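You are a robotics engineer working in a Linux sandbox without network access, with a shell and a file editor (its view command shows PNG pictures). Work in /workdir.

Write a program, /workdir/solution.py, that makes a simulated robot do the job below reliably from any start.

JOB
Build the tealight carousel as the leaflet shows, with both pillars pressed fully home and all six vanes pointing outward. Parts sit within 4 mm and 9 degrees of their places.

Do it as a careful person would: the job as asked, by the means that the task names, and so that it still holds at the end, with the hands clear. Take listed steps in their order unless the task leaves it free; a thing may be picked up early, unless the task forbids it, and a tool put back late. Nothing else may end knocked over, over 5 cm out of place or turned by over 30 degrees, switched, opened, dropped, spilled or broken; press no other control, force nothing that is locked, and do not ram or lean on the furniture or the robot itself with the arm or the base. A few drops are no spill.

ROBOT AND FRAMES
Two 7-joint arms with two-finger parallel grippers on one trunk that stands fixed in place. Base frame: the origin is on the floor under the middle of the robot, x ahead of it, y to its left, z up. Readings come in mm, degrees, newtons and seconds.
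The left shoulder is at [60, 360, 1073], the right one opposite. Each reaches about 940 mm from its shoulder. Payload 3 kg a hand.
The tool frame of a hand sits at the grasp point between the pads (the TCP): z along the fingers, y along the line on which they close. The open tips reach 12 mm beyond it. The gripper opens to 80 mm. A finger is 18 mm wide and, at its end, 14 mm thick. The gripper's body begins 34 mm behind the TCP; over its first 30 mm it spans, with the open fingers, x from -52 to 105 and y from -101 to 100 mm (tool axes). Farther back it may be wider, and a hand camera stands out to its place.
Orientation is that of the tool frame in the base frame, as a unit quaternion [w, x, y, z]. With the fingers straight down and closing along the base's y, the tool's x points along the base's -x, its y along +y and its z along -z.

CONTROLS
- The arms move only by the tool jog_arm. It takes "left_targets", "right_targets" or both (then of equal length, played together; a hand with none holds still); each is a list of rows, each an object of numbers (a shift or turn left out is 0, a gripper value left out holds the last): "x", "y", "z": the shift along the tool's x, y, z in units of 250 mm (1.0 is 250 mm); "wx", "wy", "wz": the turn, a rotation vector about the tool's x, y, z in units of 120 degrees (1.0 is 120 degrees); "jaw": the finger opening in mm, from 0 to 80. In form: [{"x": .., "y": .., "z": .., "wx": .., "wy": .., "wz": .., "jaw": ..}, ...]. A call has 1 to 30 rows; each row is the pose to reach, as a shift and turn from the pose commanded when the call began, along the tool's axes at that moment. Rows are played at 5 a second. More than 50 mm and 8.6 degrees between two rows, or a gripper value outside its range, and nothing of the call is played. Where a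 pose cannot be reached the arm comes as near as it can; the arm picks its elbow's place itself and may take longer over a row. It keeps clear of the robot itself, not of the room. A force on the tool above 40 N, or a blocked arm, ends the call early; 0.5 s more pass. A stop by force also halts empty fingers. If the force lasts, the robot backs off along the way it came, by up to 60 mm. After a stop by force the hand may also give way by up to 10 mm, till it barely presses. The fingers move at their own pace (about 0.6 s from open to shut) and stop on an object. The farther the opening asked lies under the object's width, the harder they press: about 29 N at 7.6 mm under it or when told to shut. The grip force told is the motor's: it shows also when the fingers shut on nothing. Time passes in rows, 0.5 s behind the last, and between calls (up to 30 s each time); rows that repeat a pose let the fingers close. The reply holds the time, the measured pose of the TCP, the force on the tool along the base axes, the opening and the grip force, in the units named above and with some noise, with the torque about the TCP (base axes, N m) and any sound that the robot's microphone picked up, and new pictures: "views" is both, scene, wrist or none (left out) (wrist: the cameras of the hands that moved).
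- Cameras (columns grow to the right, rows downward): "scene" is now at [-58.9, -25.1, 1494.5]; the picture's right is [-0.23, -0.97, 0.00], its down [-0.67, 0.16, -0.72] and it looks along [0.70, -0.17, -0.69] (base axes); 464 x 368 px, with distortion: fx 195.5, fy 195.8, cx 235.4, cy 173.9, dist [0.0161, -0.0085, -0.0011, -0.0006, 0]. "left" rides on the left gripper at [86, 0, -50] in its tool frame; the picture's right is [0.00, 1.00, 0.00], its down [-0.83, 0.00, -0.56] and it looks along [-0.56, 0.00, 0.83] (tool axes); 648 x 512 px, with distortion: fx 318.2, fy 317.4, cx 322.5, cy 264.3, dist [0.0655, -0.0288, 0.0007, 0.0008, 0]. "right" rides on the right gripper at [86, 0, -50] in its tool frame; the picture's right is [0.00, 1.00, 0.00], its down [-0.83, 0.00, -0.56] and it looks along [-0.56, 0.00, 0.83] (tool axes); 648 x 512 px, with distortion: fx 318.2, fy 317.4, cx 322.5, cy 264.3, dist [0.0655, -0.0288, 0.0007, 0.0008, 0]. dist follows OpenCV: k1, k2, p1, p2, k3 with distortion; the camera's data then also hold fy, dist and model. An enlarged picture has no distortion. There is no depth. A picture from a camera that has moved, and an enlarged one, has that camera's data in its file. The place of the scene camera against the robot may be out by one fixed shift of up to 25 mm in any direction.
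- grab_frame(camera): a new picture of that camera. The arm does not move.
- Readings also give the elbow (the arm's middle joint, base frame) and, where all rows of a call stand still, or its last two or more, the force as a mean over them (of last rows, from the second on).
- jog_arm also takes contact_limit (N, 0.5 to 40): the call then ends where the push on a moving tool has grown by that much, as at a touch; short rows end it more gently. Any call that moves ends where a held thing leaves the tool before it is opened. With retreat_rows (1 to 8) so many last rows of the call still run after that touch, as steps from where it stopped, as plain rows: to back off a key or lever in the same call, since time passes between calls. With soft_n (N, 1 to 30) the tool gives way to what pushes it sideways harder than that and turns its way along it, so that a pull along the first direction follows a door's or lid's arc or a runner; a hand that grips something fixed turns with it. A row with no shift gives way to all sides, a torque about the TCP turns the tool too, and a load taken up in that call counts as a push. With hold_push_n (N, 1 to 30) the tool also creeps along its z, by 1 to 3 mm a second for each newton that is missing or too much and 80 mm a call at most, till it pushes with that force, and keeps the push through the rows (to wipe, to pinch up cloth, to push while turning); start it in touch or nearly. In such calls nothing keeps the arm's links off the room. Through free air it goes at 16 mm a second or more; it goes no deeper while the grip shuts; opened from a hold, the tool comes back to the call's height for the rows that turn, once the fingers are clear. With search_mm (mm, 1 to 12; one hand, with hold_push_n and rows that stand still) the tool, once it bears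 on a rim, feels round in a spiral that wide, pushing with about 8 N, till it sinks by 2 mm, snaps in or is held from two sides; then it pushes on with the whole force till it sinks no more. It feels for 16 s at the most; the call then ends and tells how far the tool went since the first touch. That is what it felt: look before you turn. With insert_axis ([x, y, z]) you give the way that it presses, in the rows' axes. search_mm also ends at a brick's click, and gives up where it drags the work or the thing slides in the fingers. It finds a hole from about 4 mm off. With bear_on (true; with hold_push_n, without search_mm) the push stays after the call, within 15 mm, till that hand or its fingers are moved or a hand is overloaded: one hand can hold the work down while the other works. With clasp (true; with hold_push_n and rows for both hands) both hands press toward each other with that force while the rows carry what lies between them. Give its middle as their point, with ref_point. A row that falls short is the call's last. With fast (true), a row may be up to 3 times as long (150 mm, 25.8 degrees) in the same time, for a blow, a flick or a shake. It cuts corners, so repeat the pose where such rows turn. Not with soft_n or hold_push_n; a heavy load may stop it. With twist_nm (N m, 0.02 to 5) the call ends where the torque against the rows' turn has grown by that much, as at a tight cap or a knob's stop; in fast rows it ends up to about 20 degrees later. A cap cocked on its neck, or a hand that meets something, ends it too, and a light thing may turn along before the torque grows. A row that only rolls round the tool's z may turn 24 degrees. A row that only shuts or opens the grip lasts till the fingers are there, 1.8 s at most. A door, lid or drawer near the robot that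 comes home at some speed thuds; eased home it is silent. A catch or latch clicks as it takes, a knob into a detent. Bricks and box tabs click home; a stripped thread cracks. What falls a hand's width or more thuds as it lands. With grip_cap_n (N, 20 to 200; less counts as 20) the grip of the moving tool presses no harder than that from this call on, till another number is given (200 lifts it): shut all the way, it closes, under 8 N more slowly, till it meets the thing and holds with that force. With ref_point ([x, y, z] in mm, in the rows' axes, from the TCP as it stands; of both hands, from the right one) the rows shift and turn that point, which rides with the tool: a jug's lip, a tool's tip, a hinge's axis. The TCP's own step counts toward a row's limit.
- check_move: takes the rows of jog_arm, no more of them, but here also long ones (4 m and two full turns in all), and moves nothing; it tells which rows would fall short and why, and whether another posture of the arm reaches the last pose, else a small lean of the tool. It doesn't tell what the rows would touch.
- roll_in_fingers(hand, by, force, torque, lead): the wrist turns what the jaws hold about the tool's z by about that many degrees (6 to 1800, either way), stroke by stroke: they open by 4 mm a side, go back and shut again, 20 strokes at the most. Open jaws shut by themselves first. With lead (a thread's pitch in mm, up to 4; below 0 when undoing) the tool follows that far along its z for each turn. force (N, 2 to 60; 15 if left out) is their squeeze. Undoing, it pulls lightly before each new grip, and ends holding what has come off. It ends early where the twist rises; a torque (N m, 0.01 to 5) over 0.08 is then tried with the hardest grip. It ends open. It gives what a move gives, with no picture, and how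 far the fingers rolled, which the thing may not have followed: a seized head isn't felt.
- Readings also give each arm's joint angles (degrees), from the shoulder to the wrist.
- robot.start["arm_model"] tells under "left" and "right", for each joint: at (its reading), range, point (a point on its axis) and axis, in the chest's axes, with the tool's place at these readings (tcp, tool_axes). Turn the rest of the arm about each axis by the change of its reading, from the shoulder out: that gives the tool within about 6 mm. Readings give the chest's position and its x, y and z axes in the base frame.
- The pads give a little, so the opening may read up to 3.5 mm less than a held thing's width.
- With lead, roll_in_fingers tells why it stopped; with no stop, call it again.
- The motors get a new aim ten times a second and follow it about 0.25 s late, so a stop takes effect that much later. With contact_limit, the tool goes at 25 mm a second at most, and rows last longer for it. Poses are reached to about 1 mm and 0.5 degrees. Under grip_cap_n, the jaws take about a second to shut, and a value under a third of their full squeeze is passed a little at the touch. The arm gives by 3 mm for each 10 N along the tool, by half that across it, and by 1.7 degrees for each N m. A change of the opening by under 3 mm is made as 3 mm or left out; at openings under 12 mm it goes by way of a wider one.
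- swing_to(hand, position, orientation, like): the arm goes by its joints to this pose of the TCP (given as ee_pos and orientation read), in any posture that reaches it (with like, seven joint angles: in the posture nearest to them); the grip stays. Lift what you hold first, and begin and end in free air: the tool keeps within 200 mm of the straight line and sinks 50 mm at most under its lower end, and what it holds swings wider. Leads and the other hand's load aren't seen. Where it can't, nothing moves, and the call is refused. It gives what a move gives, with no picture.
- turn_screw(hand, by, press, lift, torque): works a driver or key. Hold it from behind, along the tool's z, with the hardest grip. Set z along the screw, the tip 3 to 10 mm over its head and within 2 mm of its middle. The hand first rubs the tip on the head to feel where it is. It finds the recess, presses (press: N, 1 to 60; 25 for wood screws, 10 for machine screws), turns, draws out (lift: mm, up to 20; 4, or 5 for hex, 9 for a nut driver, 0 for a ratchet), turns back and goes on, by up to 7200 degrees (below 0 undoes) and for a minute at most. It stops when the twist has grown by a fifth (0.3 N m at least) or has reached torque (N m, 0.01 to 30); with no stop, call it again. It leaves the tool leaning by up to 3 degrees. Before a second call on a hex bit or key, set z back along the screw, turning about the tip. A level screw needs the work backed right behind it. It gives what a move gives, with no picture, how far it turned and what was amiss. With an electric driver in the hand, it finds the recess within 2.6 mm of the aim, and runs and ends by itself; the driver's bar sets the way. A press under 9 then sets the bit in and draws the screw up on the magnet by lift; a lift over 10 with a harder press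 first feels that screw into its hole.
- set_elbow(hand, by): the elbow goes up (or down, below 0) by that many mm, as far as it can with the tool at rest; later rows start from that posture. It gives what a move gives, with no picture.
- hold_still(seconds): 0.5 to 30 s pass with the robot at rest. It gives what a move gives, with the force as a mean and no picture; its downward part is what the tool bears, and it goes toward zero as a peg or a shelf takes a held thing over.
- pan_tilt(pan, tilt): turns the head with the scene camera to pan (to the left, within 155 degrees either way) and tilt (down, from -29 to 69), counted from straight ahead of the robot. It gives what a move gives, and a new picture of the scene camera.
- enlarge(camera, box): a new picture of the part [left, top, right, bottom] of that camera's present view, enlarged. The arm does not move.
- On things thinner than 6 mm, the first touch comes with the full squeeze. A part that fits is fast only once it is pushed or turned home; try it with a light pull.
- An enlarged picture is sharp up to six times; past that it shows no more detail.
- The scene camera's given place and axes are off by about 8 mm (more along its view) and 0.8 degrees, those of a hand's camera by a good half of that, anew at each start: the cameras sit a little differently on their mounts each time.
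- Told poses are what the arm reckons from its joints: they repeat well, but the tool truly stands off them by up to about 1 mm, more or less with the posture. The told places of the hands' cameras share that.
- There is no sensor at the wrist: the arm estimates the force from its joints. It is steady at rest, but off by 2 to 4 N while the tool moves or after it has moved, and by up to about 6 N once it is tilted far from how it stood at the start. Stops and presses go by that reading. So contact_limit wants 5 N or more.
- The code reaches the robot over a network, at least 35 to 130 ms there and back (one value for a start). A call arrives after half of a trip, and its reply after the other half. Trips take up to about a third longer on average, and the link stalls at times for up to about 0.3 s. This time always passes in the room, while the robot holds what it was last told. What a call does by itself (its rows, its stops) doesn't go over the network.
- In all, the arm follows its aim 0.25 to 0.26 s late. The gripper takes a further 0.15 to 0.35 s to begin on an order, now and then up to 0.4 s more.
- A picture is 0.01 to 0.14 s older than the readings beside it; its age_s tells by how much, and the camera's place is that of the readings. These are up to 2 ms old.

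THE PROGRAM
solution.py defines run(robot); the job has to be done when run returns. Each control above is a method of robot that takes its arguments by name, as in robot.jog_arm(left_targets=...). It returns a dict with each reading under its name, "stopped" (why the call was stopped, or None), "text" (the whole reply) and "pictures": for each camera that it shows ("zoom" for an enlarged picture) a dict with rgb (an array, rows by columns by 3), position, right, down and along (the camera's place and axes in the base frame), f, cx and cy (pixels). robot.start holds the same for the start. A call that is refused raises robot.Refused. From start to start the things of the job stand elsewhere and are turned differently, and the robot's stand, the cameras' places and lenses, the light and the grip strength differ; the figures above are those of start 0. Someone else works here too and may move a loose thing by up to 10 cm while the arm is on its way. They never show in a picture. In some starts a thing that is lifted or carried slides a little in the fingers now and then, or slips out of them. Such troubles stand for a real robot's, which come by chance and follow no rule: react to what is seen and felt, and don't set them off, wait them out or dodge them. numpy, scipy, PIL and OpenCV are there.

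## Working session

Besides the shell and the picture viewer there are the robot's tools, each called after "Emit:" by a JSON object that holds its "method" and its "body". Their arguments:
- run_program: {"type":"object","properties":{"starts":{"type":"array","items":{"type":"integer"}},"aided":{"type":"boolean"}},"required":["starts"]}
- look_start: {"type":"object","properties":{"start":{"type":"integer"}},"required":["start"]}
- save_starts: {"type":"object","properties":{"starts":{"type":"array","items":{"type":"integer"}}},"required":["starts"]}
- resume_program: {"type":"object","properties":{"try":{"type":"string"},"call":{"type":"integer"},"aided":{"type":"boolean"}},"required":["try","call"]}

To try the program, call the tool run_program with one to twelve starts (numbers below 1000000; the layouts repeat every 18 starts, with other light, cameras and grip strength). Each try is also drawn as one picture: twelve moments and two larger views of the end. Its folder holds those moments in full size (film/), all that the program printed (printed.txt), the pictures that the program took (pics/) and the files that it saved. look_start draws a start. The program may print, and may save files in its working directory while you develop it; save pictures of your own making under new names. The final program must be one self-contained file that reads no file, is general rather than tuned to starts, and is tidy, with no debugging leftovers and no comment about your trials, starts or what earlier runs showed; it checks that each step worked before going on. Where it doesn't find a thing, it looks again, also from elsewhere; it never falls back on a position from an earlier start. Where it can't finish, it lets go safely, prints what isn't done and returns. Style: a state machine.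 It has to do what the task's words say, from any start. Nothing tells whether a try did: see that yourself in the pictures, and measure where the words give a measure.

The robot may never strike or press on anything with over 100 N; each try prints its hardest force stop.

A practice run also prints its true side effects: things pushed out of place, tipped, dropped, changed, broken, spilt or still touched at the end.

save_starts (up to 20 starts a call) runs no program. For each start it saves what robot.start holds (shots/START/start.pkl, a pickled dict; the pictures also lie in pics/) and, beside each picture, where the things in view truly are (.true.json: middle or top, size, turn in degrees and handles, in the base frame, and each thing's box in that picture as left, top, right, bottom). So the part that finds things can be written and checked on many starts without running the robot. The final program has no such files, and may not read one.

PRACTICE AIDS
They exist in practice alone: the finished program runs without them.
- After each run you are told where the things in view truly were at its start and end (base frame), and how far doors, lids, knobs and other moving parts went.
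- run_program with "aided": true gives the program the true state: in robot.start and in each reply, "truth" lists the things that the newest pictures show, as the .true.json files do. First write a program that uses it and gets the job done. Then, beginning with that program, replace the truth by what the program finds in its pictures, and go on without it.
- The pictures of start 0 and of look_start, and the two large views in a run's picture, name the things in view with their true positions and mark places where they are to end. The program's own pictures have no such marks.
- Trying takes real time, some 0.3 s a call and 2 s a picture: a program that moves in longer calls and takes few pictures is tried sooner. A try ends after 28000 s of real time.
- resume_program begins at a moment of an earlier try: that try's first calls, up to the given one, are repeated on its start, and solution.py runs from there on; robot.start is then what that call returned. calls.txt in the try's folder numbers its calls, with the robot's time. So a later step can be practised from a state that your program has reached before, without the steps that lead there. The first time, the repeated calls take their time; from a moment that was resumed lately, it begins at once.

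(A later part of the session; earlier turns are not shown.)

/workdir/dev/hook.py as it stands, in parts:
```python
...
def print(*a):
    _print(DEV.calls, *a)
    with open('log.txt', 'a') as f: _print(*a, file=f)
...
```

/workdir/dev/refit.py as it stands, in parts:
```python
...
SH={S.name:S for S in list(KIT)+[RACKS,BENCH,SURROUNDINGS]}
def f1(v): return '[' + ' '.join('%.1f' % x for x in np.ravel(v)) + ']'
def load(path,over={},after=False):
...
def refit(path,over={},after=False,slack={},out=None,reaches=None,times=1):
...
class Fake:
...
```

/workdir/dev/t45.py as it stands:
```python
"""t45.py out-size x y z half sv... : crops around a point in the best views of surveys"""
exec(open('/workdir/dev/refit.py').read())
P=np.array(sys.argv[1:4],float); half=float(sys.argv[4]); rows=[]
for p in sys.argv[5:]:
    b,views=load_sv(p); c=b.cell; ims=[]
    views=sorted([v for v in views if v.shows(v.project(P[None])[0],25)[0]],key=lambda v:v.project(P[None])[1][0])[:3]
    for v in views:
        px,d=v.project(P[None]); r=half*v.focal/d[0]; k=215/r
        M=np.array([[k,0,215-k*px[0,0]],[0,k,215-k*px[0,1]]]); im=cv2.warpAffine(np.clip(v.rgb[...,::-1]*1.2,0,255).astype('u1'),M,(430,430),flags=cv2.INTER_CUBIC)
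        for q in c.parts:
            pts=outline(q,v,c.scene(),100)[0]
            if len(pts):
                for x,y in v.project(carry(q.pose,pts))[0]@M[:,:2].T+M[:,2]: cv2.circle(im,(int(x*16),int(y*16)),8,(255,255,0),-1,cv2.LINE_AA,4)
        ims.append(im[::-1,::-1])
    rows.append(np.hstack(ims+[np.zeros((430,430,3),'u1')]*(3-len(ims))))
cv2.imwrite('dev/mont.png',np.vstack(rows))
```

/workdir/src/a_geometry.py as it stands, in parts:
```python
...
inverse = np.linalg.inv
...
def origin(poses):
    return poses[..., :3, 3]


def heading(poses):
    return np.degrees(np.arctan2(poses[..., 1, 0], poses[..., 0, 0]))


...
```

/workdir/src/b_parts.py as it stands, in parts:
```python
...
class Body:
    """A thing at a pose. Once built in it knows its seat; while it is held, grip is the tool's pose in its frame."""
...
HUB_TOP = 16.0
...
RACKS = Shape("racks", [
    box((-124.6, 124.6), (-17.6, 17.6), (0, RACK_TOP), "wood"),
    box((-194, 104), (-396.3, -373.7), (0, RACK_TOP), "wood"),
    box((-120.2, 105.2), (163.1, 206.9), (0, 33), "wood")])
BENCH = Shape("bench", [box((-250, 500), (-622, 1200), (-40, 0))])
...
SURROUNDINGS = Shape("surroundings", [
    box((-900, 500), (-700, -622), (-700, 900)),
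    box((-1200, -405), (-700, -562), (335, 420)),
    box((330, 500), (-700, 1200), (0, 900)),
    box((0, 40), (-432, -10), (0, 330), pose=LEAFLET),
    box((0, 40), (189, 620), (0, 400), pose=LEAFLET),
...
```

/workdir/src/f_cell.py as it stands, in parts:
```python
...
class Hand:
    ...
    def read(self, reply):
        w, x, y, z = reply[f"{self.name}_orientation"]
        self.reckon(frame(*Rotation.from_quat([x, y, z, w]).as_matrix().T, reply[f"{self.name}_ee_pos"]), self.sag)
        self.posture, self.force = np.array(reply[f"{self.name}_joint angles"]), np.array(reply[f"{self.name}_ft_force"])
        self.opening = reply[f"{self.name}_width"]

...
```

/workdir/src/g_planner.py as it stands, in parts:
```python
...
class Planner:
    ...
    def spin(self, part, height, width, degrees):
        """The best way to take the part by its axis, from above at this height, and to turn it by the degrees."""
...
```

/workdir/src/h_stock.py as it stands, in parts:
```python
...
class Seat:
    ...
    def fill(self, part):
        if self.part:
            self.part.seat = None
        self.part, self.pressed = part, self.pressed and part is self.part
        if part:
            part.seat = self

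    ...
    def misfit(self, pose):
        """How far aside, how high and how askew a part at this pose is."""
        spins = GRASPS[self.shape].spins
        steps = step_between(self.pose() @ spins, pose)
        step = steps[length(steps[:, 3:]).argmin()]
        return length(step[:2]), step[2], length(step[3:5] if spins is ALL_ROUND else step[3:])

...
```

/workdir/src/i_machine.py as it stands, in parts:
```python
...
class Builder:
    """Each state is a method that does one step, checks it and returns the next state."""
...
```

View /workdir/dev/mont.png

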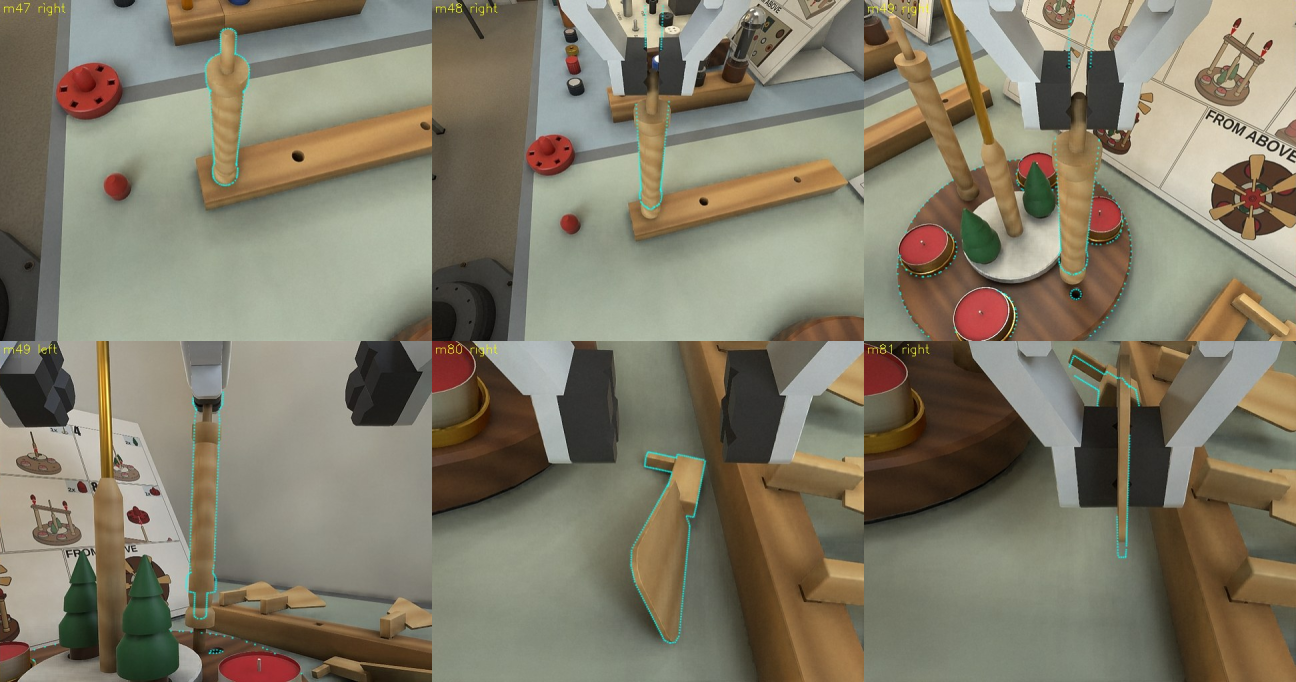

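```bash
cd /workdir && cat dev/dry.py | head -70; cat src/e_arm.py
```

```text
# the real Builder on stored layouts, with a kinematic stand-in for the robot and perfect sight
import glob,pickle,sys,time,os
for _f in sorted(glob.glob('/workdir/src/*.py')): exec(compile(open(_f).read(),_f,'exec'))
if 'PRE' in os.environ: exec(open(os.environ['PRE']).read())
SH={S.name:S for S in list(KIT)+[RACKS]}; OUT=[]; G={}
MOV=['pad','fing','root']*2+['palm','nub','link7','pilot','cam','stalk','upper','elbow','fore','fore2','wr','wr2']+['load']*9
def desc(tool): return '(%d,%d,%d|%d°)'%(*origin(tool),angle(tool[:3,2],-Z))
class R:
    Refused=KeyError
    def __init__(s,st): s.start=st
def setp(h,q,tool=None):
    h.posture=q; h.reckon(h.arm.forward(q) if tool is None else tool,HERE)
def swing(c,h,stops):
    for q in stops: setp(h,q[-1]); G['legs']+=1
def jog(c,h,tools,**k):
    q=h.posture; qs=[]
    if 'hold_push_n' in k: tools=shift(-1.5*Z)@tools
    for t in tools:
        q2,ok=h.arm.solve(t[None],q[None],4); q=q2[0]; qs.append(q)
        if length(origin(h.arm.forward(q))-origin(t))>3: OUT.append('!%s:short%.0f %s %s'%(G['state'],length(origin(h.arm.forward(q))-origin(t)),desc(t),q.round())); break
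    b=G['b']; p=b.plan; skip=[getattr(p,'part',None),G.get('last')]; o=c.other(h)
    bodies=c.at_rest(*skip); names=[x.shape.name for x in bodies for l in x.shape.lumps]; S=h.solids(np.array(qs),h.opening)
    ot=joined([x.solids for x in bodies]+[o.solids(o.posture,o.opening)]); names+=['other']*30
    g=clearances(S,ot)
    if g.min()<0.5:
        i,j=np.unravel_index(g.argmin(),g.shape); m=clearances(Solids(ot.poses[None,j:j+1],ot.halves[j:j+1],ot.roundings[j:j+1]),Solids(S.poses[i],S.halves,S.roundings))[0].argmin()
        OUT.append('!%s:%s-%s%.1f'%(G['state'],MOV[m],names[j],g.min()))
    setp(h,q,tools[-1])
def set_jaws(c,h,w):
    h.opening=w or G['w']
_close=Builder.close_on
def close_on(b,h,part,a,w): G['w']=w; _close(b,h,part,a,w); G['w']=0
Builder.close_on=close_on
def survey(st):
    c=st.cell
    if not c.fixtures:
        lay=pickle.load(open(f"dev/lay{G['s']}.pkl",'rb')); a=origin(lay[0][1]).copy(); a[0]=795; a[2]=740
        c.fixtures=[Body(S,shift(a)) for S in (RACKS,BENCH,SURROUNDINGS)]; c.top=740; c.parts=[Body(SH[n],p) for n,p in lay[1:]]; st.assign([])
    for name,place,yaw,lean in FIRST_LOOKS[1:]:
        h=getattr(c,name); q=c.clear_posture(h,shift(place)@DOWNWARD)
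        if q is not None: c.try_travel(h,q)
Cell.follow=swing; Cell.jog=jog; Cell.set_jaws=set_jaws; Stock.survey=survey; Stock.register=lambda st,h,*p:0; Stock.measure=lambda st,loose,*a,**k:{b:1.0 for b in loose}
def wrap(name):
    f=getattr(Builder,name)
    def g(b):
        G['state']=name; p=b.plan; t=time.time()
        if name=='approach':
            OUT.append('\n  '*int(p.cost>4)+'|%s:%s%.1f'%(p.part.shape.name[:2],p.hand.name[0].upper(),p.cost)+(desc(p.part.pose@p.approach)+'pt%d w%d r%d t%d'%(angle(p.part.pose[:3,2],Z),p.width,*rotvec(inverse(p.grip)@p.approach)[::2]) if p.cost>2.5 else '')); G['last']=p.part
        if name in('put_down','hand_over') or name=='insert' and p.cost>2.5: OUT.append('%s%.1f'%(name[:4],p.cost))
        if name=='drag': OUT.append('\n  |DRAG %s %s%.1f %s pull %s'%(p.touch.part.shape.name,p.touch.hand.name[0],p.cost,desc(p.touch.part.pose@p.touch.approach),p.pull.round())); G['last']=p.touch.part
        if name=='spin': OUT.append('spin'); G['last']=b.spin_needed()[0].part
        if name=='press': G['last']=b.seat.part
        if name=='recover' and b.mishaps>2: return None
        if name=='square_up': OUT.append('SQ'); tl=p.part.pose@p.approach; yaw=rotvec(tl@inverse(p.grip)@inverse(p.part.pose))[2]; c=shift(origin(tl))
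        r=f(b)
        if name=='drag': b.cell.parts.append(p.touch.part); p.touch.part.pose=shift(p.pull)@p.touch.part.pose
        if name=='square_up': b.cell.parts.append(p.part); p.part.pose=c@about(Z,yaw-12*np.sign(yaw))@inverse(c)@p.part.pose
        if time.time()-t>10: OUT.append('[%s %ds]'%(name,time.time()-t))
        return r
    g.__name__=name; setattr(Builder,name,g)
for n in 'survey choose drag square_up approach grasp route put_down hand_over insert release press spin recover finish'.split(): wrap(n)
_print=print
def print(*a,**k): OUT.append('<%s>'%' '.join(map(str,a)))
import re
for s in map(int,sys.argv[1:]):
    OUT.clear(); G.update(s=s,legs=0); T0=time.time(); b=G['b']=Builder(R(pickle.load(open(f'shots/{s}/start.pkl','rb')))); b.run()
    _print(s,'%ds legs%d'%(time.time()-T0,G['legs']),re.sub(r'\|\w\w:R[012]\.\d (?=\||\n|<)','',' '.join(OUT)),flush=True)
# ---------------------------------------------------------------------------------------------------------------------
# Kinematics
# ---------------------------------------------------------------------------------------------------------------------

JOINT_MARGIN, LEAST_BEND = 6.0, 36.0


def tube(start, end, radius):
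    pose = shift(start) @ inverse(levelled(end - start))
    return lathe([(radius, 0), (radius, length(end - start))], corners=12, pose=pose)


class Arm:
    """One arm. A posture is an array of its seven joint angles."""

    def __init__(self, model, chest):
        self.axes, self.points = unit(np.array(model["axis"]) @ chest[:3, :3].T), carry(chest, model["point"])
        self.zero, self.tool = np.array(model["at"]), chest @ frame(*model["tool_axes"], model["tcp"])
        low, high = np.array(model["range"]).T
        self.low, self.high = low + JOINT_MARGIN, high - JOINT_MARGIN
        self.low[3] = LEAST_BEND
        self.twists = np.zeros((7, 4, 4))
        self.twists[:, :3, :3] = np.cross(np.eye(3), self.axes[:, None])
        self.twists[:, :3, 3] = np.cross(self.points, self.axes)
        shoulder, _, upper, elbow, wrist = self.points[:5]
        inward, bend = self.axes[5] * -np.sign(shoulder[1]), self.axes[3]
        back = self.axes[4] * np.sign(self.axes[4] @ (elbow - wrist))
        self.shapes = {
            2: Shape("upper arm", [tube(shoulder, upper, 75), tube(elbow - 115 * bend, elbow + 115 * bend, 65)]),
            4: Shape("forearm", [tube(wrist + 400 * back, wrist + 170 * back, 66),
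                                 tube(wrist + 75 * inward + 240 * back, wrist + 75 * inward, 52),
                                 tube(wrist - 58 * inward, wrist + 135 * inward, 58)]),
            5: Shape("wrist", [tube(wrist, self.points[6] - 107 * self.tool[:3, 2], 58)])}
        self.easy = np.array([0, 20, 0, 90, 0, 70, (low[6] + high[6]) / 2])
        self.spread = np.array([120, 120, 50, 120, 110, 110, 220.0])
        samples = self.easy + RANDOM.uniform(-1, 1, (60000, 7)) * (70, 60, 50, 75, 150, 105, 160)
        samples = samples[(samples > self.low).all(1) & (samples < self.high).all(1)]
        tools = self.forward(samples)
        useful = (tools[:, 0, 3] > 350) & (np.abs(tools[:, 2, 3] - 930) < 280) & (tools[:, 2, 2] < 0.7)
        self.samples = samples[useful]
        self.index = cKDTree(self.features(tools[useful], self.strain(self.samples)))

    @staticmethod
    def features(tools, strain):
        return np.column_stack([origin(tools) / 250, tools[:, :3, 0], tools[:, :3, 2], 0.5 * np.sqrt(strain)])

    def strain(self, postures):
        """How awkward each posture is: about 0.3 for an easy one, and 1 more next to a joint's limit."""
        room = np.minimum(postures - self.low, self.high - postures)
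        return (np.square((postures - self.easy) / self.spread) + np.exp(-room / 8)).sum(-1)

    def links(self, postures):
        """How each link has moved from where the model tells it."""
        a = np.radians(postures - self.zero)[..., None, None]
        moves = HERE + np.sin(a) * self.twists + (1 - np.cos(a)) * (self.twists @ self.twists)
        for i in range(1, 7):
            moves[..., i, :, :] = moves[..., i - 1, :, :] @ moves[..., i, :, :]
        return moves

    def forward(self, postures):
        return self.links(postures)[..., 6, :, :] @ self.tool

    def joints(self, moves):
        return (moves[..., :3, :3] @ self.points[..., None])[..., 0] + origin(moves)

    def solids(self, postures):
        moves = self.links(postures)
        return joined([shape.solids.at(moves[..., link, :, :]) for link, shape in self.shapes.items()])

    def apart(self, one, other):
        """How far the links stand in one posture from where they do in the other."""
        return length(origin(self.solids(one).poses) - origin(self.solids(other).poses)).max()

    def bodies(self, posture):
        moves = self.links(posture)
        return [Body(shape, moves[link]) for link, shape in self.shapes.items()]

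    def may_reach(self, tools):
        """False for tool poses that are surely too far away."""
        local = np.einsum("ki,kij->kj", self.points[0] - origin(tools), tools[:, :3, :3])
        return np.hypot(length(local[:, :2]) - 88, local[:, 2] + 210) < 719

    def solve(self, tools, postures=None, rounds=16):
        """Postures for the tool poses and whether they reach them: easy ones, or those next to the postures given."""
        ease = postures is None
        if ease:
            postures = self.samples[self.index.query(self.features(tools, np.zeros(len(tools))), eps=0.3)[1]]
        weights = np.array([1, 1, 1, 5, 5, 5.0])
        for i in range(rounds):
            moves = self.links(postures)
            now = moves[:, 6] @ self.tool
            error = step_between(now, tools) * weights
            axes = (moves[..., :3, :3] @ self.axes[..., None])[..., 0]
            levers = np.radians(np.cross(axes, origin(now)[:, None] - self.joints(moves)))
            slopes = np.concatenate([levers, axes], axis=-1) * weights
            relief = np.zeros_like(postures)
            if ease and i < rounds - 4:
                push = np.exp((postures - self.high) / 8) - np.exp((self.low - postures) / 8)
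                relief = np.clip(-1500 * (postures - self.easy) / self.spread ** 2 - 40 * push, -12, 12)
            wanted = error * (150 / np.maximum(length(error), 150))[:, None] - (relief[:, None] @ slopes)[:, 0]
            damped = slopes.swapaxes(1, 2) @ slopes + 0.1 * np.eye(6)
            step = relief + (slopes @ np.linalg.solve(damped, wanted[..., None]))[..., 0]
            postures = np.clip(postures + step * (25 / np.maximum(np.abs(step).max(1), 25))[:, None], self.low, self.high)
        return postures, length(step_between(self.forward(postures), tools) * weights) < 1.0
```

```bash
cd /workdir && cat >> dev/refit.py <<'E'
def load_cp(path):
    cp=pickle.load(open(path,'rb')); b=Builder(Fake(cp['start'])); c=b.cell
    c.fixtures=[Body(S,cp['anchor']) for S in (RACKS,BENCH,SURROUNDINGS)]; c.top=cp['anchor'][2,3]; c.parts=[Body(SH[n],p) for n,p in cp['parts']]
    for s,(i,pr) in zip(b.seats,cp['seats']): s.fill(None if i is None else c.parts[i]); s.pressed=pr
    return b
E
cat > dev/t47.py <<'E'
exec(open('/workdir/dev/refit.py').read())
for run in sys.argv[1:]:
    b=load_cp(sorted(glob.glob(f'runs/{run}/cp*.pkl'),key=lambda p:int(p.split('cp')[-1][:-4]))[-1]); hub=b.seats[-1].parent.part
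    print(run,f1(origin(hub.pose)),'rel yaw %.1f'%((heading(inverse(b.seats[0].part.pose)@hub.pose)+30)%60-30),[round(float(b.planner.spin(hub,HUB_TOP+h,16.0,4).cost),1) for h in (25,26,27,28)],
      [f1(s.misfit(s.part.pose)) for s in b.seats[-6:] if s.part])
E
python3 dev/t47.py 024_start{3,5,8,9,13,16,17} 023_start{1,2,7,12}; grep -c SPIN runs/02[34]*/log.txt | tr '\n' ' '; grep -A12 SPIN runs/023_start7/log.txt | tail -22 | cut -c1-160
```

```text
024_start3 [819.2 -256.1 939.2] rel yaw 1.3 [inf, 103.6, 2.1, 1.4] ['[0.2 0.4 2.4]', '[0.4 0.3 2.9]', '[0.4 0.3 2.7]', '[0.4 0.4 2.1]', '[0.5 0.6 2.0]', '[0.5 0.6 2.1]']
024_start5 [818.2 -200.8 937.9] rel yaw 0.7 [inf, 104.2, 2.5, 1.8] ['[0.7 0.7 2.0]', '[0.4 0.5 2.8]', '[0.7 0.3 3.3]', '[0.4 0.4 2.8]', '[0.6 0.6 2.5]', '[0.5 0.6 2.0]']
024_start8 [822.7 -253.5 938.6] rel yaw -0.7 [inf, 104.1, 2.2, 1.5] ['[0.5 0.8 1.9]', '[0.6 0.7 2.1]', '[0.7 0.4 3.1]', '[0.8 0.2 3.7]', '[0.4 0.2 3.3]', '[0.4 0.5 2.5]']
024_start9 [774.5 -238.3 939.5] rel yaw -1.7 [inf, 102.8, 1.7, 1.1] ['[0.8 0.3 2.7]', '[0.6 0.5 2.6]', '[0.5 0.6 3.0]', '[0.7 0.2 3.2]', '[0.7 0.0 3.5]', '[0.7 0.3 3.3]']
024_start13 [821.0 -217.0 939.4] rel yaw -0.8 [inf, 103.8, 2.3, 1.6] ['[1.0 0.5 2.6]', '[0.8 0.2 3.0]', '[0.6 0.2 3.1]', '[0.1 0.5 2.7]', '[0.3 0.6 2.5]', '[0.7 0.6 2.2]']
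024_start16 [807.3 -274.0 937.1] rel yaw 3.1 [inf, 104.2, 2.1, 1.4] ['[0.4 0.6 2.2]', '[0.4 0.8 2.2]', '[0.3 0.5 2.2]', '[0.2 0.5 2.6]', '[0.3 0.6 2.6]', '[0.3 0.7 2.7]']
024_start17 [800.2 -245.2 938.7] rel yaw -0.8 [inf, 103.2, 1.9, 1.2] ['[0.2 0.2 2.0]', '[0.3 0.4 2.6]', '[0.4 0.3 2.4]', '[0.2 0.5 2.6]', '[0.1 0.4 2.2]', '[0.3 0.4 2.2]']
023_start1 [815.5 -241.9 937.3] rel yaw 0.8 [inf, 103.5, 2.1, 1.5] ['[0.4 0.7 2.0]', '[0.3 0.5 2.9]', '[0.3 0.2 2.6]', '[0.2 0.5 2.6]', '[0.6 0.9 2.2]', '[0.0 0.5 1.6]']
023_start2 [818.0 -260.9 938.9] rel yaw 1.7 [inf, 2.5, 1.7, 1.2] ['[0.5 0.0 1.7]', '[0.6 0.1 1.2]', '[0.5 -0.3 2.9]', '[0.8 -0.5 3.8]', '[1.6 0.0 4.5]', '[0.4 -0.1 3.0]']
023_start7 [815.0 -244.5 937.6] rel yaw 4.7 [inf, 103.8, 2.1, 1.4] ['[0.2 0.5 2.3]', '[0.2 0.4 2.1]', '[0.3 0.5 2.3]', '[0.3 0.4 2.2]', '[0.4 0.5 2.6]', '[0.4 0.5 2.5]']
023_start12 [824.5 -161.6 938.1] rel yaw -1.4 [inf, 104.8, 2.8, 2.0] ['[0.6 0.4 2.0]', '[0.4 0.5 2.2]', '[1.5 -0.3 1.4]', '[1.3 -0.3 2.0]', '[0.6 0.1 3.1]', '[0.5 0.4 3.0]']
runs/023_start1/log.txt:3 runs/023_start12/log.txt:2 runs/023_start15/log.txt:2 runs/023_start2/log.txt:2 runs/023_start5/log.txt:0 runs/023_start7/log.txt:1 runs/024_start13/log.txt:2 runs/024_start14/log.txt:2 runs/024_start15/log.txt:0 runs/024_start16/log.txt:6 runs/024_start17/log.txt:2 runs/024_start3/log.txt:1 runs/024_start4/log.txt:1 runs/024_start5/log.txt:1 runs/024_start8/log.txt:1 runs/024_start9/log.txt:1 297  450s SPIN 
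302  457s    sag right tool [0.5 0.4 0.1 -0.0 0.0 0.1] there [0.4 0.4 0.1]
303  457s    m036 turn 0.93 [0.0 0.2 0.1 0.2 0.1 1.8] drift 
310  475s    m037 turn 0.94 [1.0 -0.6 0.1 -0.1 1.4 0.2] drift 
310  475s APPROACH right tree cost 1.5 at [627.2 119.5 780.5] tilt 30 w 21.0 skew [0.0 -0.0 -0.0] part tilt 0
316  488s    LEG right 6 apart 29 [22.5 33.2 14.6 81.8 18.3 56.0 -50.8] [28.2 52.5 16.3 82.3 41.2 35.8 -87.2] off [-7.5 1.9 10.0 1.3 -11.8 -3.1 6.2] [-2.1 1.0 1
320  491s    m038 tree 0.87 [1.2 -0.5 0.8 -0.2 0.3 0.0] drift 
325  499s    m039 tree 0.85 [0.8 -0.0 0.5 0.3 0.2 -0.2] drift 
325  499s INSERT right cost 0.8 opening 20.0
327  504s    LEG right 9 apart 31 [27.2 26.9 7.8 88.7 29.1 57.0 -83.1] [18.9 32.2 1.7 98.1 8.6 30.3 -30.3] off [11.6 0.4 -13.0 -0.3 12.0 1.2 -7.4] [-0.1 0.0 2.1
329  507s    LEG right 8 apart 38 [18.4 32.2 2.2 98.1 8.1 30.2 -29.9] [11.5 36.9 -3.8 106.6 -9.3 6.8 16.3] off [9.4 0.6 -7.7 -0.1 22.7 0.4 -17.6] [-0.7 0.2 0.1 
333  510s    sag right tool [-1.0 0.6 -1.3 -0.1 -0.6 0.3] there [-0.3 0.5 -1.3]
337  517s    sag left tool [-0.5 2.2 -2.0 -0.3 -0.3 0.1] there [0.9 1.2 -0.8]
```

```bash
cd /workdir && python3 dev/t45.py 820 -136 755 100 runs/024_start14/sv936.pkl; grep -h -B2 "lost its load" runs/02*/log.txt | grep STOP | cut -c1-120
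```

```text
154  250s    STOP jog_arm stopped in row 6 (right hand): the held thing left the tool
408  663s    STOP swing_to stopped (right hand): the held thing left the tool
446  687s    STOP swing_to stopped (right hand): the held thing left the tool
667 1092s    STOP jog_arm stopped in row 6 (left hand): the held thing left the tool
416  632s    STOP jog_arm stopped in row 5 (right hand): the held thing left the tool
633  965s    STOP jog_arm stopped in row 7 (right hand): the held thing left the tool
```

View /workdir/dev/mont.png

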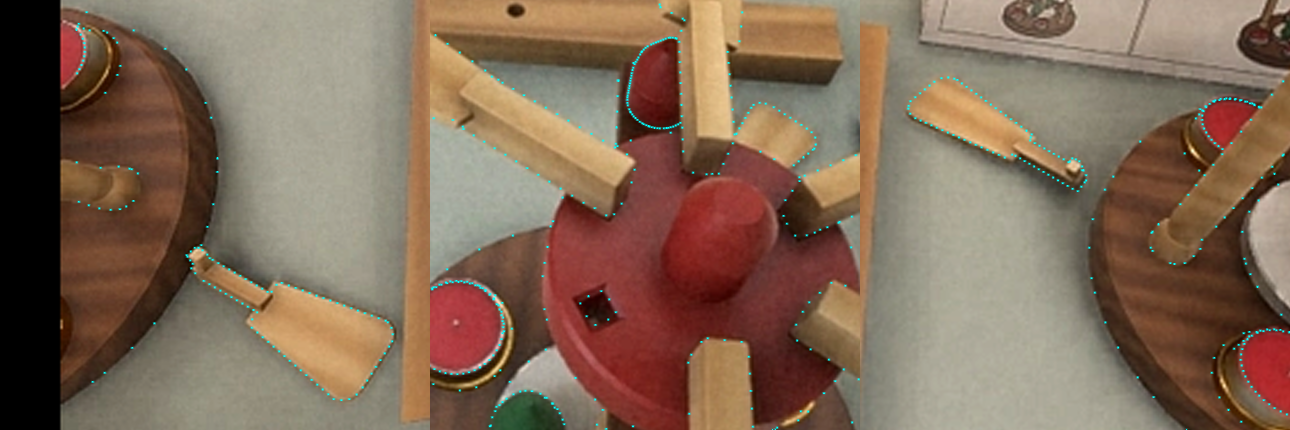

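```bash
cd /workdir && wc -l src/*.py && ls runs && cat src/d_search.py
```

```text
   219 src/a_geometry.py
   242 src/b_parts.py
   218 src/c_vision.py
   181 src/d_search.py
   104 src/e_arm.py
   290 src/f_cell.py
   453 src/g_planner.py
   281 src/h_stock.py
   391 src/i_machine.py
  2379 total
020_start0
020_start11
021_start10
021_start11
021_start12
021_start16
021_start6
021_start7
022_start10
022_start12
022_start6
022_start7
023_start1
023_start12
023_start15
023_start2
023_start5
023_start7
024_start13
024_start14
024_start15
024_start16
024_start17
024_start3
024_start4
024_start5
024_start8
024_start9
# ---------------------------------------------------------------------------------------------------------------------
# Vision: finding things by their colour
# ---------------------------------------------------------------------------------------------------------------------

ON_TOP, ANY_WAY, FIXED = np.array([1, 1, 0, 0, 0, 1.0]), np.ones(6), np.full(6, 0.01)
SPINNERS = TURNTABLE, HUB


def silhouettes(view, bodies, margin, colours=None):
    """The mask of the bodies' pieces in the view (of these colours only, if given), widened by the margin in mm."""
    mask = np.zeros(view.rgb.shape[:2], np.uint8)
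    for body in bodies:
        for piece in body.shape.lumps + list(body.shape.marks):
            if colours is None or piece.colour in colours:
                pixels, depth = view.project(carry(body.pose, piece.corners))
                if depth.min() > 10 and (pixels.max(0) > 0).all() and (pixels.min(0) < view.size).all():
                    hull = cv2.convexHull(pixels.round().astype(np.int32))
                    cv2.fillConvexPoly(mask, hull, 1)
                    cv2.polylines(mask, [hull], True, 1, int(2 * margin * view.focal / depth.mean()) + 1)
    return mask > 0


class Evidence:
    """Where a view shows a shape's colours that the known bodies don't account for."""

    def __init__(self, view, shape, known, margin=2.0):
        self.view, self.maps = view, {}
        hidden = silhouettes(view, view.blockers, 2.0)
        covered = silhouettes(view, [body for body in known if body.shape.pieces], margin) | (view.shares["grey"] < 0.5)
        for colour in shape.dots:
            alike = ("wood", "walnut", "brass") if KINDRED.get(colour) == "warm" else (colour,)
            explained = silhouettes(view, known, margin, alike) & (view.shares[KINDRED.get(colour, colour)] > 0.3)
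            own = (view.shares[colour] > 0.45) & ~explained & ~hidden
            floor = np.where(covered, -0.3, -0.3 if colour == "white" else -1.0)
            floor[explained | hidden] = 0
            away = cv2.distanceTransform((~own).astype(np.uint8), cv2.DIST_L2, 3) / view.focal
            self.maps[colour] = np.dstack([np.minimum(away, 1), floor]).astype(np.float32)

    def rate(self, points, colour, blur):
        """1 for points on the colour, -1 for points more than blur off it, and 0 where the view can't tell."""
        pixels, depth = self.view.project(points)
        away, floor = np.moveaxis(sample(self.maps[colour], pixels), -1, 0)
        shown = self.view.shows(pixels) & (depth > 20)
        value = np.maximum(1 - 2 * away * depth / blur, floor) * shown
        return value, shown * np.where(value == 0, 0.4, 1)


def rating(shape, poses, evidence, blur=2.0):
    """How well the shape at each pose agrees with the colours in the views, from -1 to 1."""
    total, seen, count = 0, 0, 0
    for colour, dots in shape.dots.items():
        points = carry(poses, dots).astype(np.float32)
        count += len(dots)
        for source in evidence:
            value, shown = source.rate(points, colour, blur)
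            total, seen = total + value.sum(1), seen + shown.sum(1)
    return total / np.maximum(seen, 0.6 * count * min(3, len(evidence)))


def improved(shape, poses, freedom, evidence, start, floor=-np.inf, keep=40):
    """The best of the poses, with their ratings, after a random descent that begins with steps of the start size."""
    scale = freedom * ([0.6] * 3 + [36 / shape.radius] * 3)
    for i, size in enumerate(np.geomspace(start, 0.4, 14)):
        scores = rating(shape, poses, evidence, 1.5 * size + 1)
        scores -= 0.05 * np.maximum(floor - carry(poses, shape.corners[::3])[..., 2].min(1), 0)
        best = scores.reshape(6, -1).argmax(0) * keep + np.arange(keep) if i else np.arange(len(poses))
        best = best[np.argsort(-scores[best])][:keep if size > start / 3 else 12]
        leaders, scores, keep = poses[best], scores[best], len(best)
        steps = RANDOM.normal(size=(6 * keep, 6)) * scale * size
        steps[:keep] = 0
        poses = nudged(np.tile(leaders @ shift(shape.centre), (6, 1, 1)), steps) @ shift(-shape.centre)
    return leaders, scores


def onto_colour(shape, poses, evidence, area):
    """The poses shifted sideways so that the shape covers spots of its colour within the area."""
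    colour, dots = next(iter(shape.dots.items()))
    anchors = carry(poses, dots)[np.arange(len(poses)), RANDOM.integers(len(dots), size=len(poses))]
    low, high = area
    pitch = max(2.0, np.sqrt(np.prod(high - low) / 16000))
    grid = np.stack(np.meshgrid(np.arange(low[0], high[0], pitch), np.arange(low[1], high[1], pitch)), -1)
    levels, which = np.unique(np.round(anchors[:, 2] / 8) * 8, return_inverse=True)
    offsets = np.zeros_like(anchors)
    for k, level in enumerate(levels):
        spots = np.dstack([grid, np.full(grid.shape[:2], level)])
        value, shown = np.sum([source.rate(spots, colour, 8.0) for source in evidence], 0)
        odds = np.maximum(value / np.maximum(shown, 0.6 * min(3, len(evidence))), 0).ravel() ** 4 + 1e-12
        rows = which == k
        picked = grid.reshape(-1, 2)[RANDOM.choice(len(odds), rows.sum(), p=odds / odds.sum())]
        offsets[rows, :2] = picked - anchors[rows, :2]
    return shift(offsets) @ poses


def spun(shape, pose, views):
    """The pose turned about the shape's own axis so that its holes lie on the darkest spots."""
    poses = pose @ about(Z, np.arange(-180 / shape.symmetry, 180 / shape.symmetry, 1.5))
    contrast = np.zeros(len(poses))
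    for view in views:
        light = np.log(cv2.GaussianBlur(view.rgb.mean(2), (0, 0), 1.0) + 10)
        for mark in shape.marks:
            rim = mark.corners - mark.centre
            inner, outer = (view.project(carry(poses, mark.centre + rim * k))[0] for k in (0.6, 1.6))
            step = np.median(sample(light, outer), 1) - sample(light, inner).mean(1)
            contrast += np.clip(step, -0.3, 0.6) * view.shows(outer).all(1)
    return poses[contrast.argmax()]


class Find(namedtuple("Find", "pose colour edges doubt")):
    """A pose, how well the colours and the edges agree with it, and how unlikely it was beforehand."""

    @property
    def score(self):
        return self.colour + self.edges - self.doubt


def on_edges(shape, pose, views, evidence, known, slack, doubt=0.0, drift=None):
    body = Body(shape, pose)
    if shape in (BASE, TURNTABLE, HUB):
        fit({body: slack}, views, known, (4.0, 2.0), drift)
        body.pose = spun(shape, body.pose, views)
    support = fit({body: slack}, views, known, (4.0, 2.0, 1.0), drift)[0][body]
    return Find(body.pose, rating(shape, body.pose[None], evidence)[0], support, doubt)


def catch_up(body, slack, views, scene, drift):
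    """Moves the body to where it fits clearly better, in case it has slipped or spun farther than one fit reaches."""
    start, pivot, finds = body.pose, body.pivot, []
    steps = RANDOM.uniform(-1, 1, (48, 6)) * np.linspace(1.5, 8, 48)[:, None] * slack * (np.array(slack) >= 1)
    if body.seat and body.shape in SPINNERS:
        steps = np.outer(sorted(np.arange(-174, 180, 12), key=abs), (0, 0, 0, 0, 0, 1))
    for count, step in enumerate(np.vstack([np.zeros(6), steps])):
        body.move_to(pivot @ nudged(HERE, step) @ inverse(pivot) @ start)
        support = fit({body: np.multiply(slack, 2)}, views, scene, (4.0, 1.5, 0.8), drift)[0][body]
        if body.markers:
            markers = {Body(marker.shape, marker.pose): (1, 1, 1, 2, 2, 2) for marker in body.markers}
            others = [other for other in scene if other not in body.markers] + list(markers)
            support = (support + np.mean(list(fit(markers, views, others, (4.0, 1.5), drift)[0].values()))) / 2
        finds.append((support - 0.05 * (count > 0), body.pose if count else start))
        if max(find[0] for find in finds) > (0.55 if body.shape is BASE else 0.78):
            break
    body.move_to(max(finds, key=lambda find: find[0])[1])


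def camera_error(bodies, views, scene, offsets):
    """The correction of the views' camera, near one of the offsets, that lays the bodies' outlines on the edges."""
    told, tries = [view.pose for view in views], []
    for offset in offsets:
        for view, pose in zip(views, told):
            view.pose = pose @ shift(offset)
        support, errors = fit(dict.fromkeys(bodies, FIXED), views, scene, (4.0, 2.0, 1.0), mounts=True)
        tries.append((np.mean(list(support.values())) - length(offset) / 500, shift(offset) @ errors[views[0].hand]))
    error = max(tries, key=lambda tried: tried[0])[1]
    for view, pose in zip(views, told):
        view.pose = pose @ error
    return error


def search(shape, views, known, area, racks, count=900):
    """The likeliest pose of one more thing of this shape: in the racks, or on their table within the area."""
    evidence, top = [Evidence(view, shape, known) for view in views], racks[2, 3]
    rests = [(rest, ON_TOP, 0.0) for rest in shape.usual]
    if shape.fallen:
        poses = np.array(shape.usual + shape.fallen)[RANDOM.integers(len(shape.usual + shape.fallen), size=count)]
        askew = shape.grounded(turn(RANDOM.normal(size=(count, 3)) * 20) @ poses)
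        rests += [(rest, ON_TOP, 0.12) for rest in shape.fallen]
        rests += [(shift(np.outer(RANDOM.choice([0, 0, 10, BASE_TOP], count), Z)) @ askew, ANY_WAY, 0.18)]
    spins = about(Z, RANDOM.uniform(-1, 1, count) * (5 if shape is RACKS else 180))
    poses = np.concatenate([shift(top * Z) @ spins @ rest for rest, _, _ in rests])
    groups = np.split(onto_colour(shape, poses, evidence, area), len(rests))
    if shape.racked:
        groups, rests = groups + [racks @ np.array(shape.racked)], rests + [(None, ON_TOP, 0.0)]
    leaders = []
    for poses, (_, freedom, doubt) in zip(groups, rests):
        poses, scores = improved(shape, poses, freedom, evidence, 8.0, top - 1)
        slack = (3, 3, 1, 1.5, 1.5, 8) if freedom is ON_TOP else (3, 3, 3, 8, 8, 8)
        others = np.flatnonzero(length(origin(poses) - origin(poses[0])) > 10)
        leaders += [(scores[i] - doubt, poses[i], slack, doubt) for i in [0, *others[:1]]]
    leaders.sort(key=lambda leader: -leader[0])
    finds = [on_edges(shape, pose, views, evidence, known, slack, doubt)
             for score, pose, slack, doubt in leaders[:6] if score > leaders[0][0] - 0.3]
    return max(finds, key=lambda find: find.score)
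```

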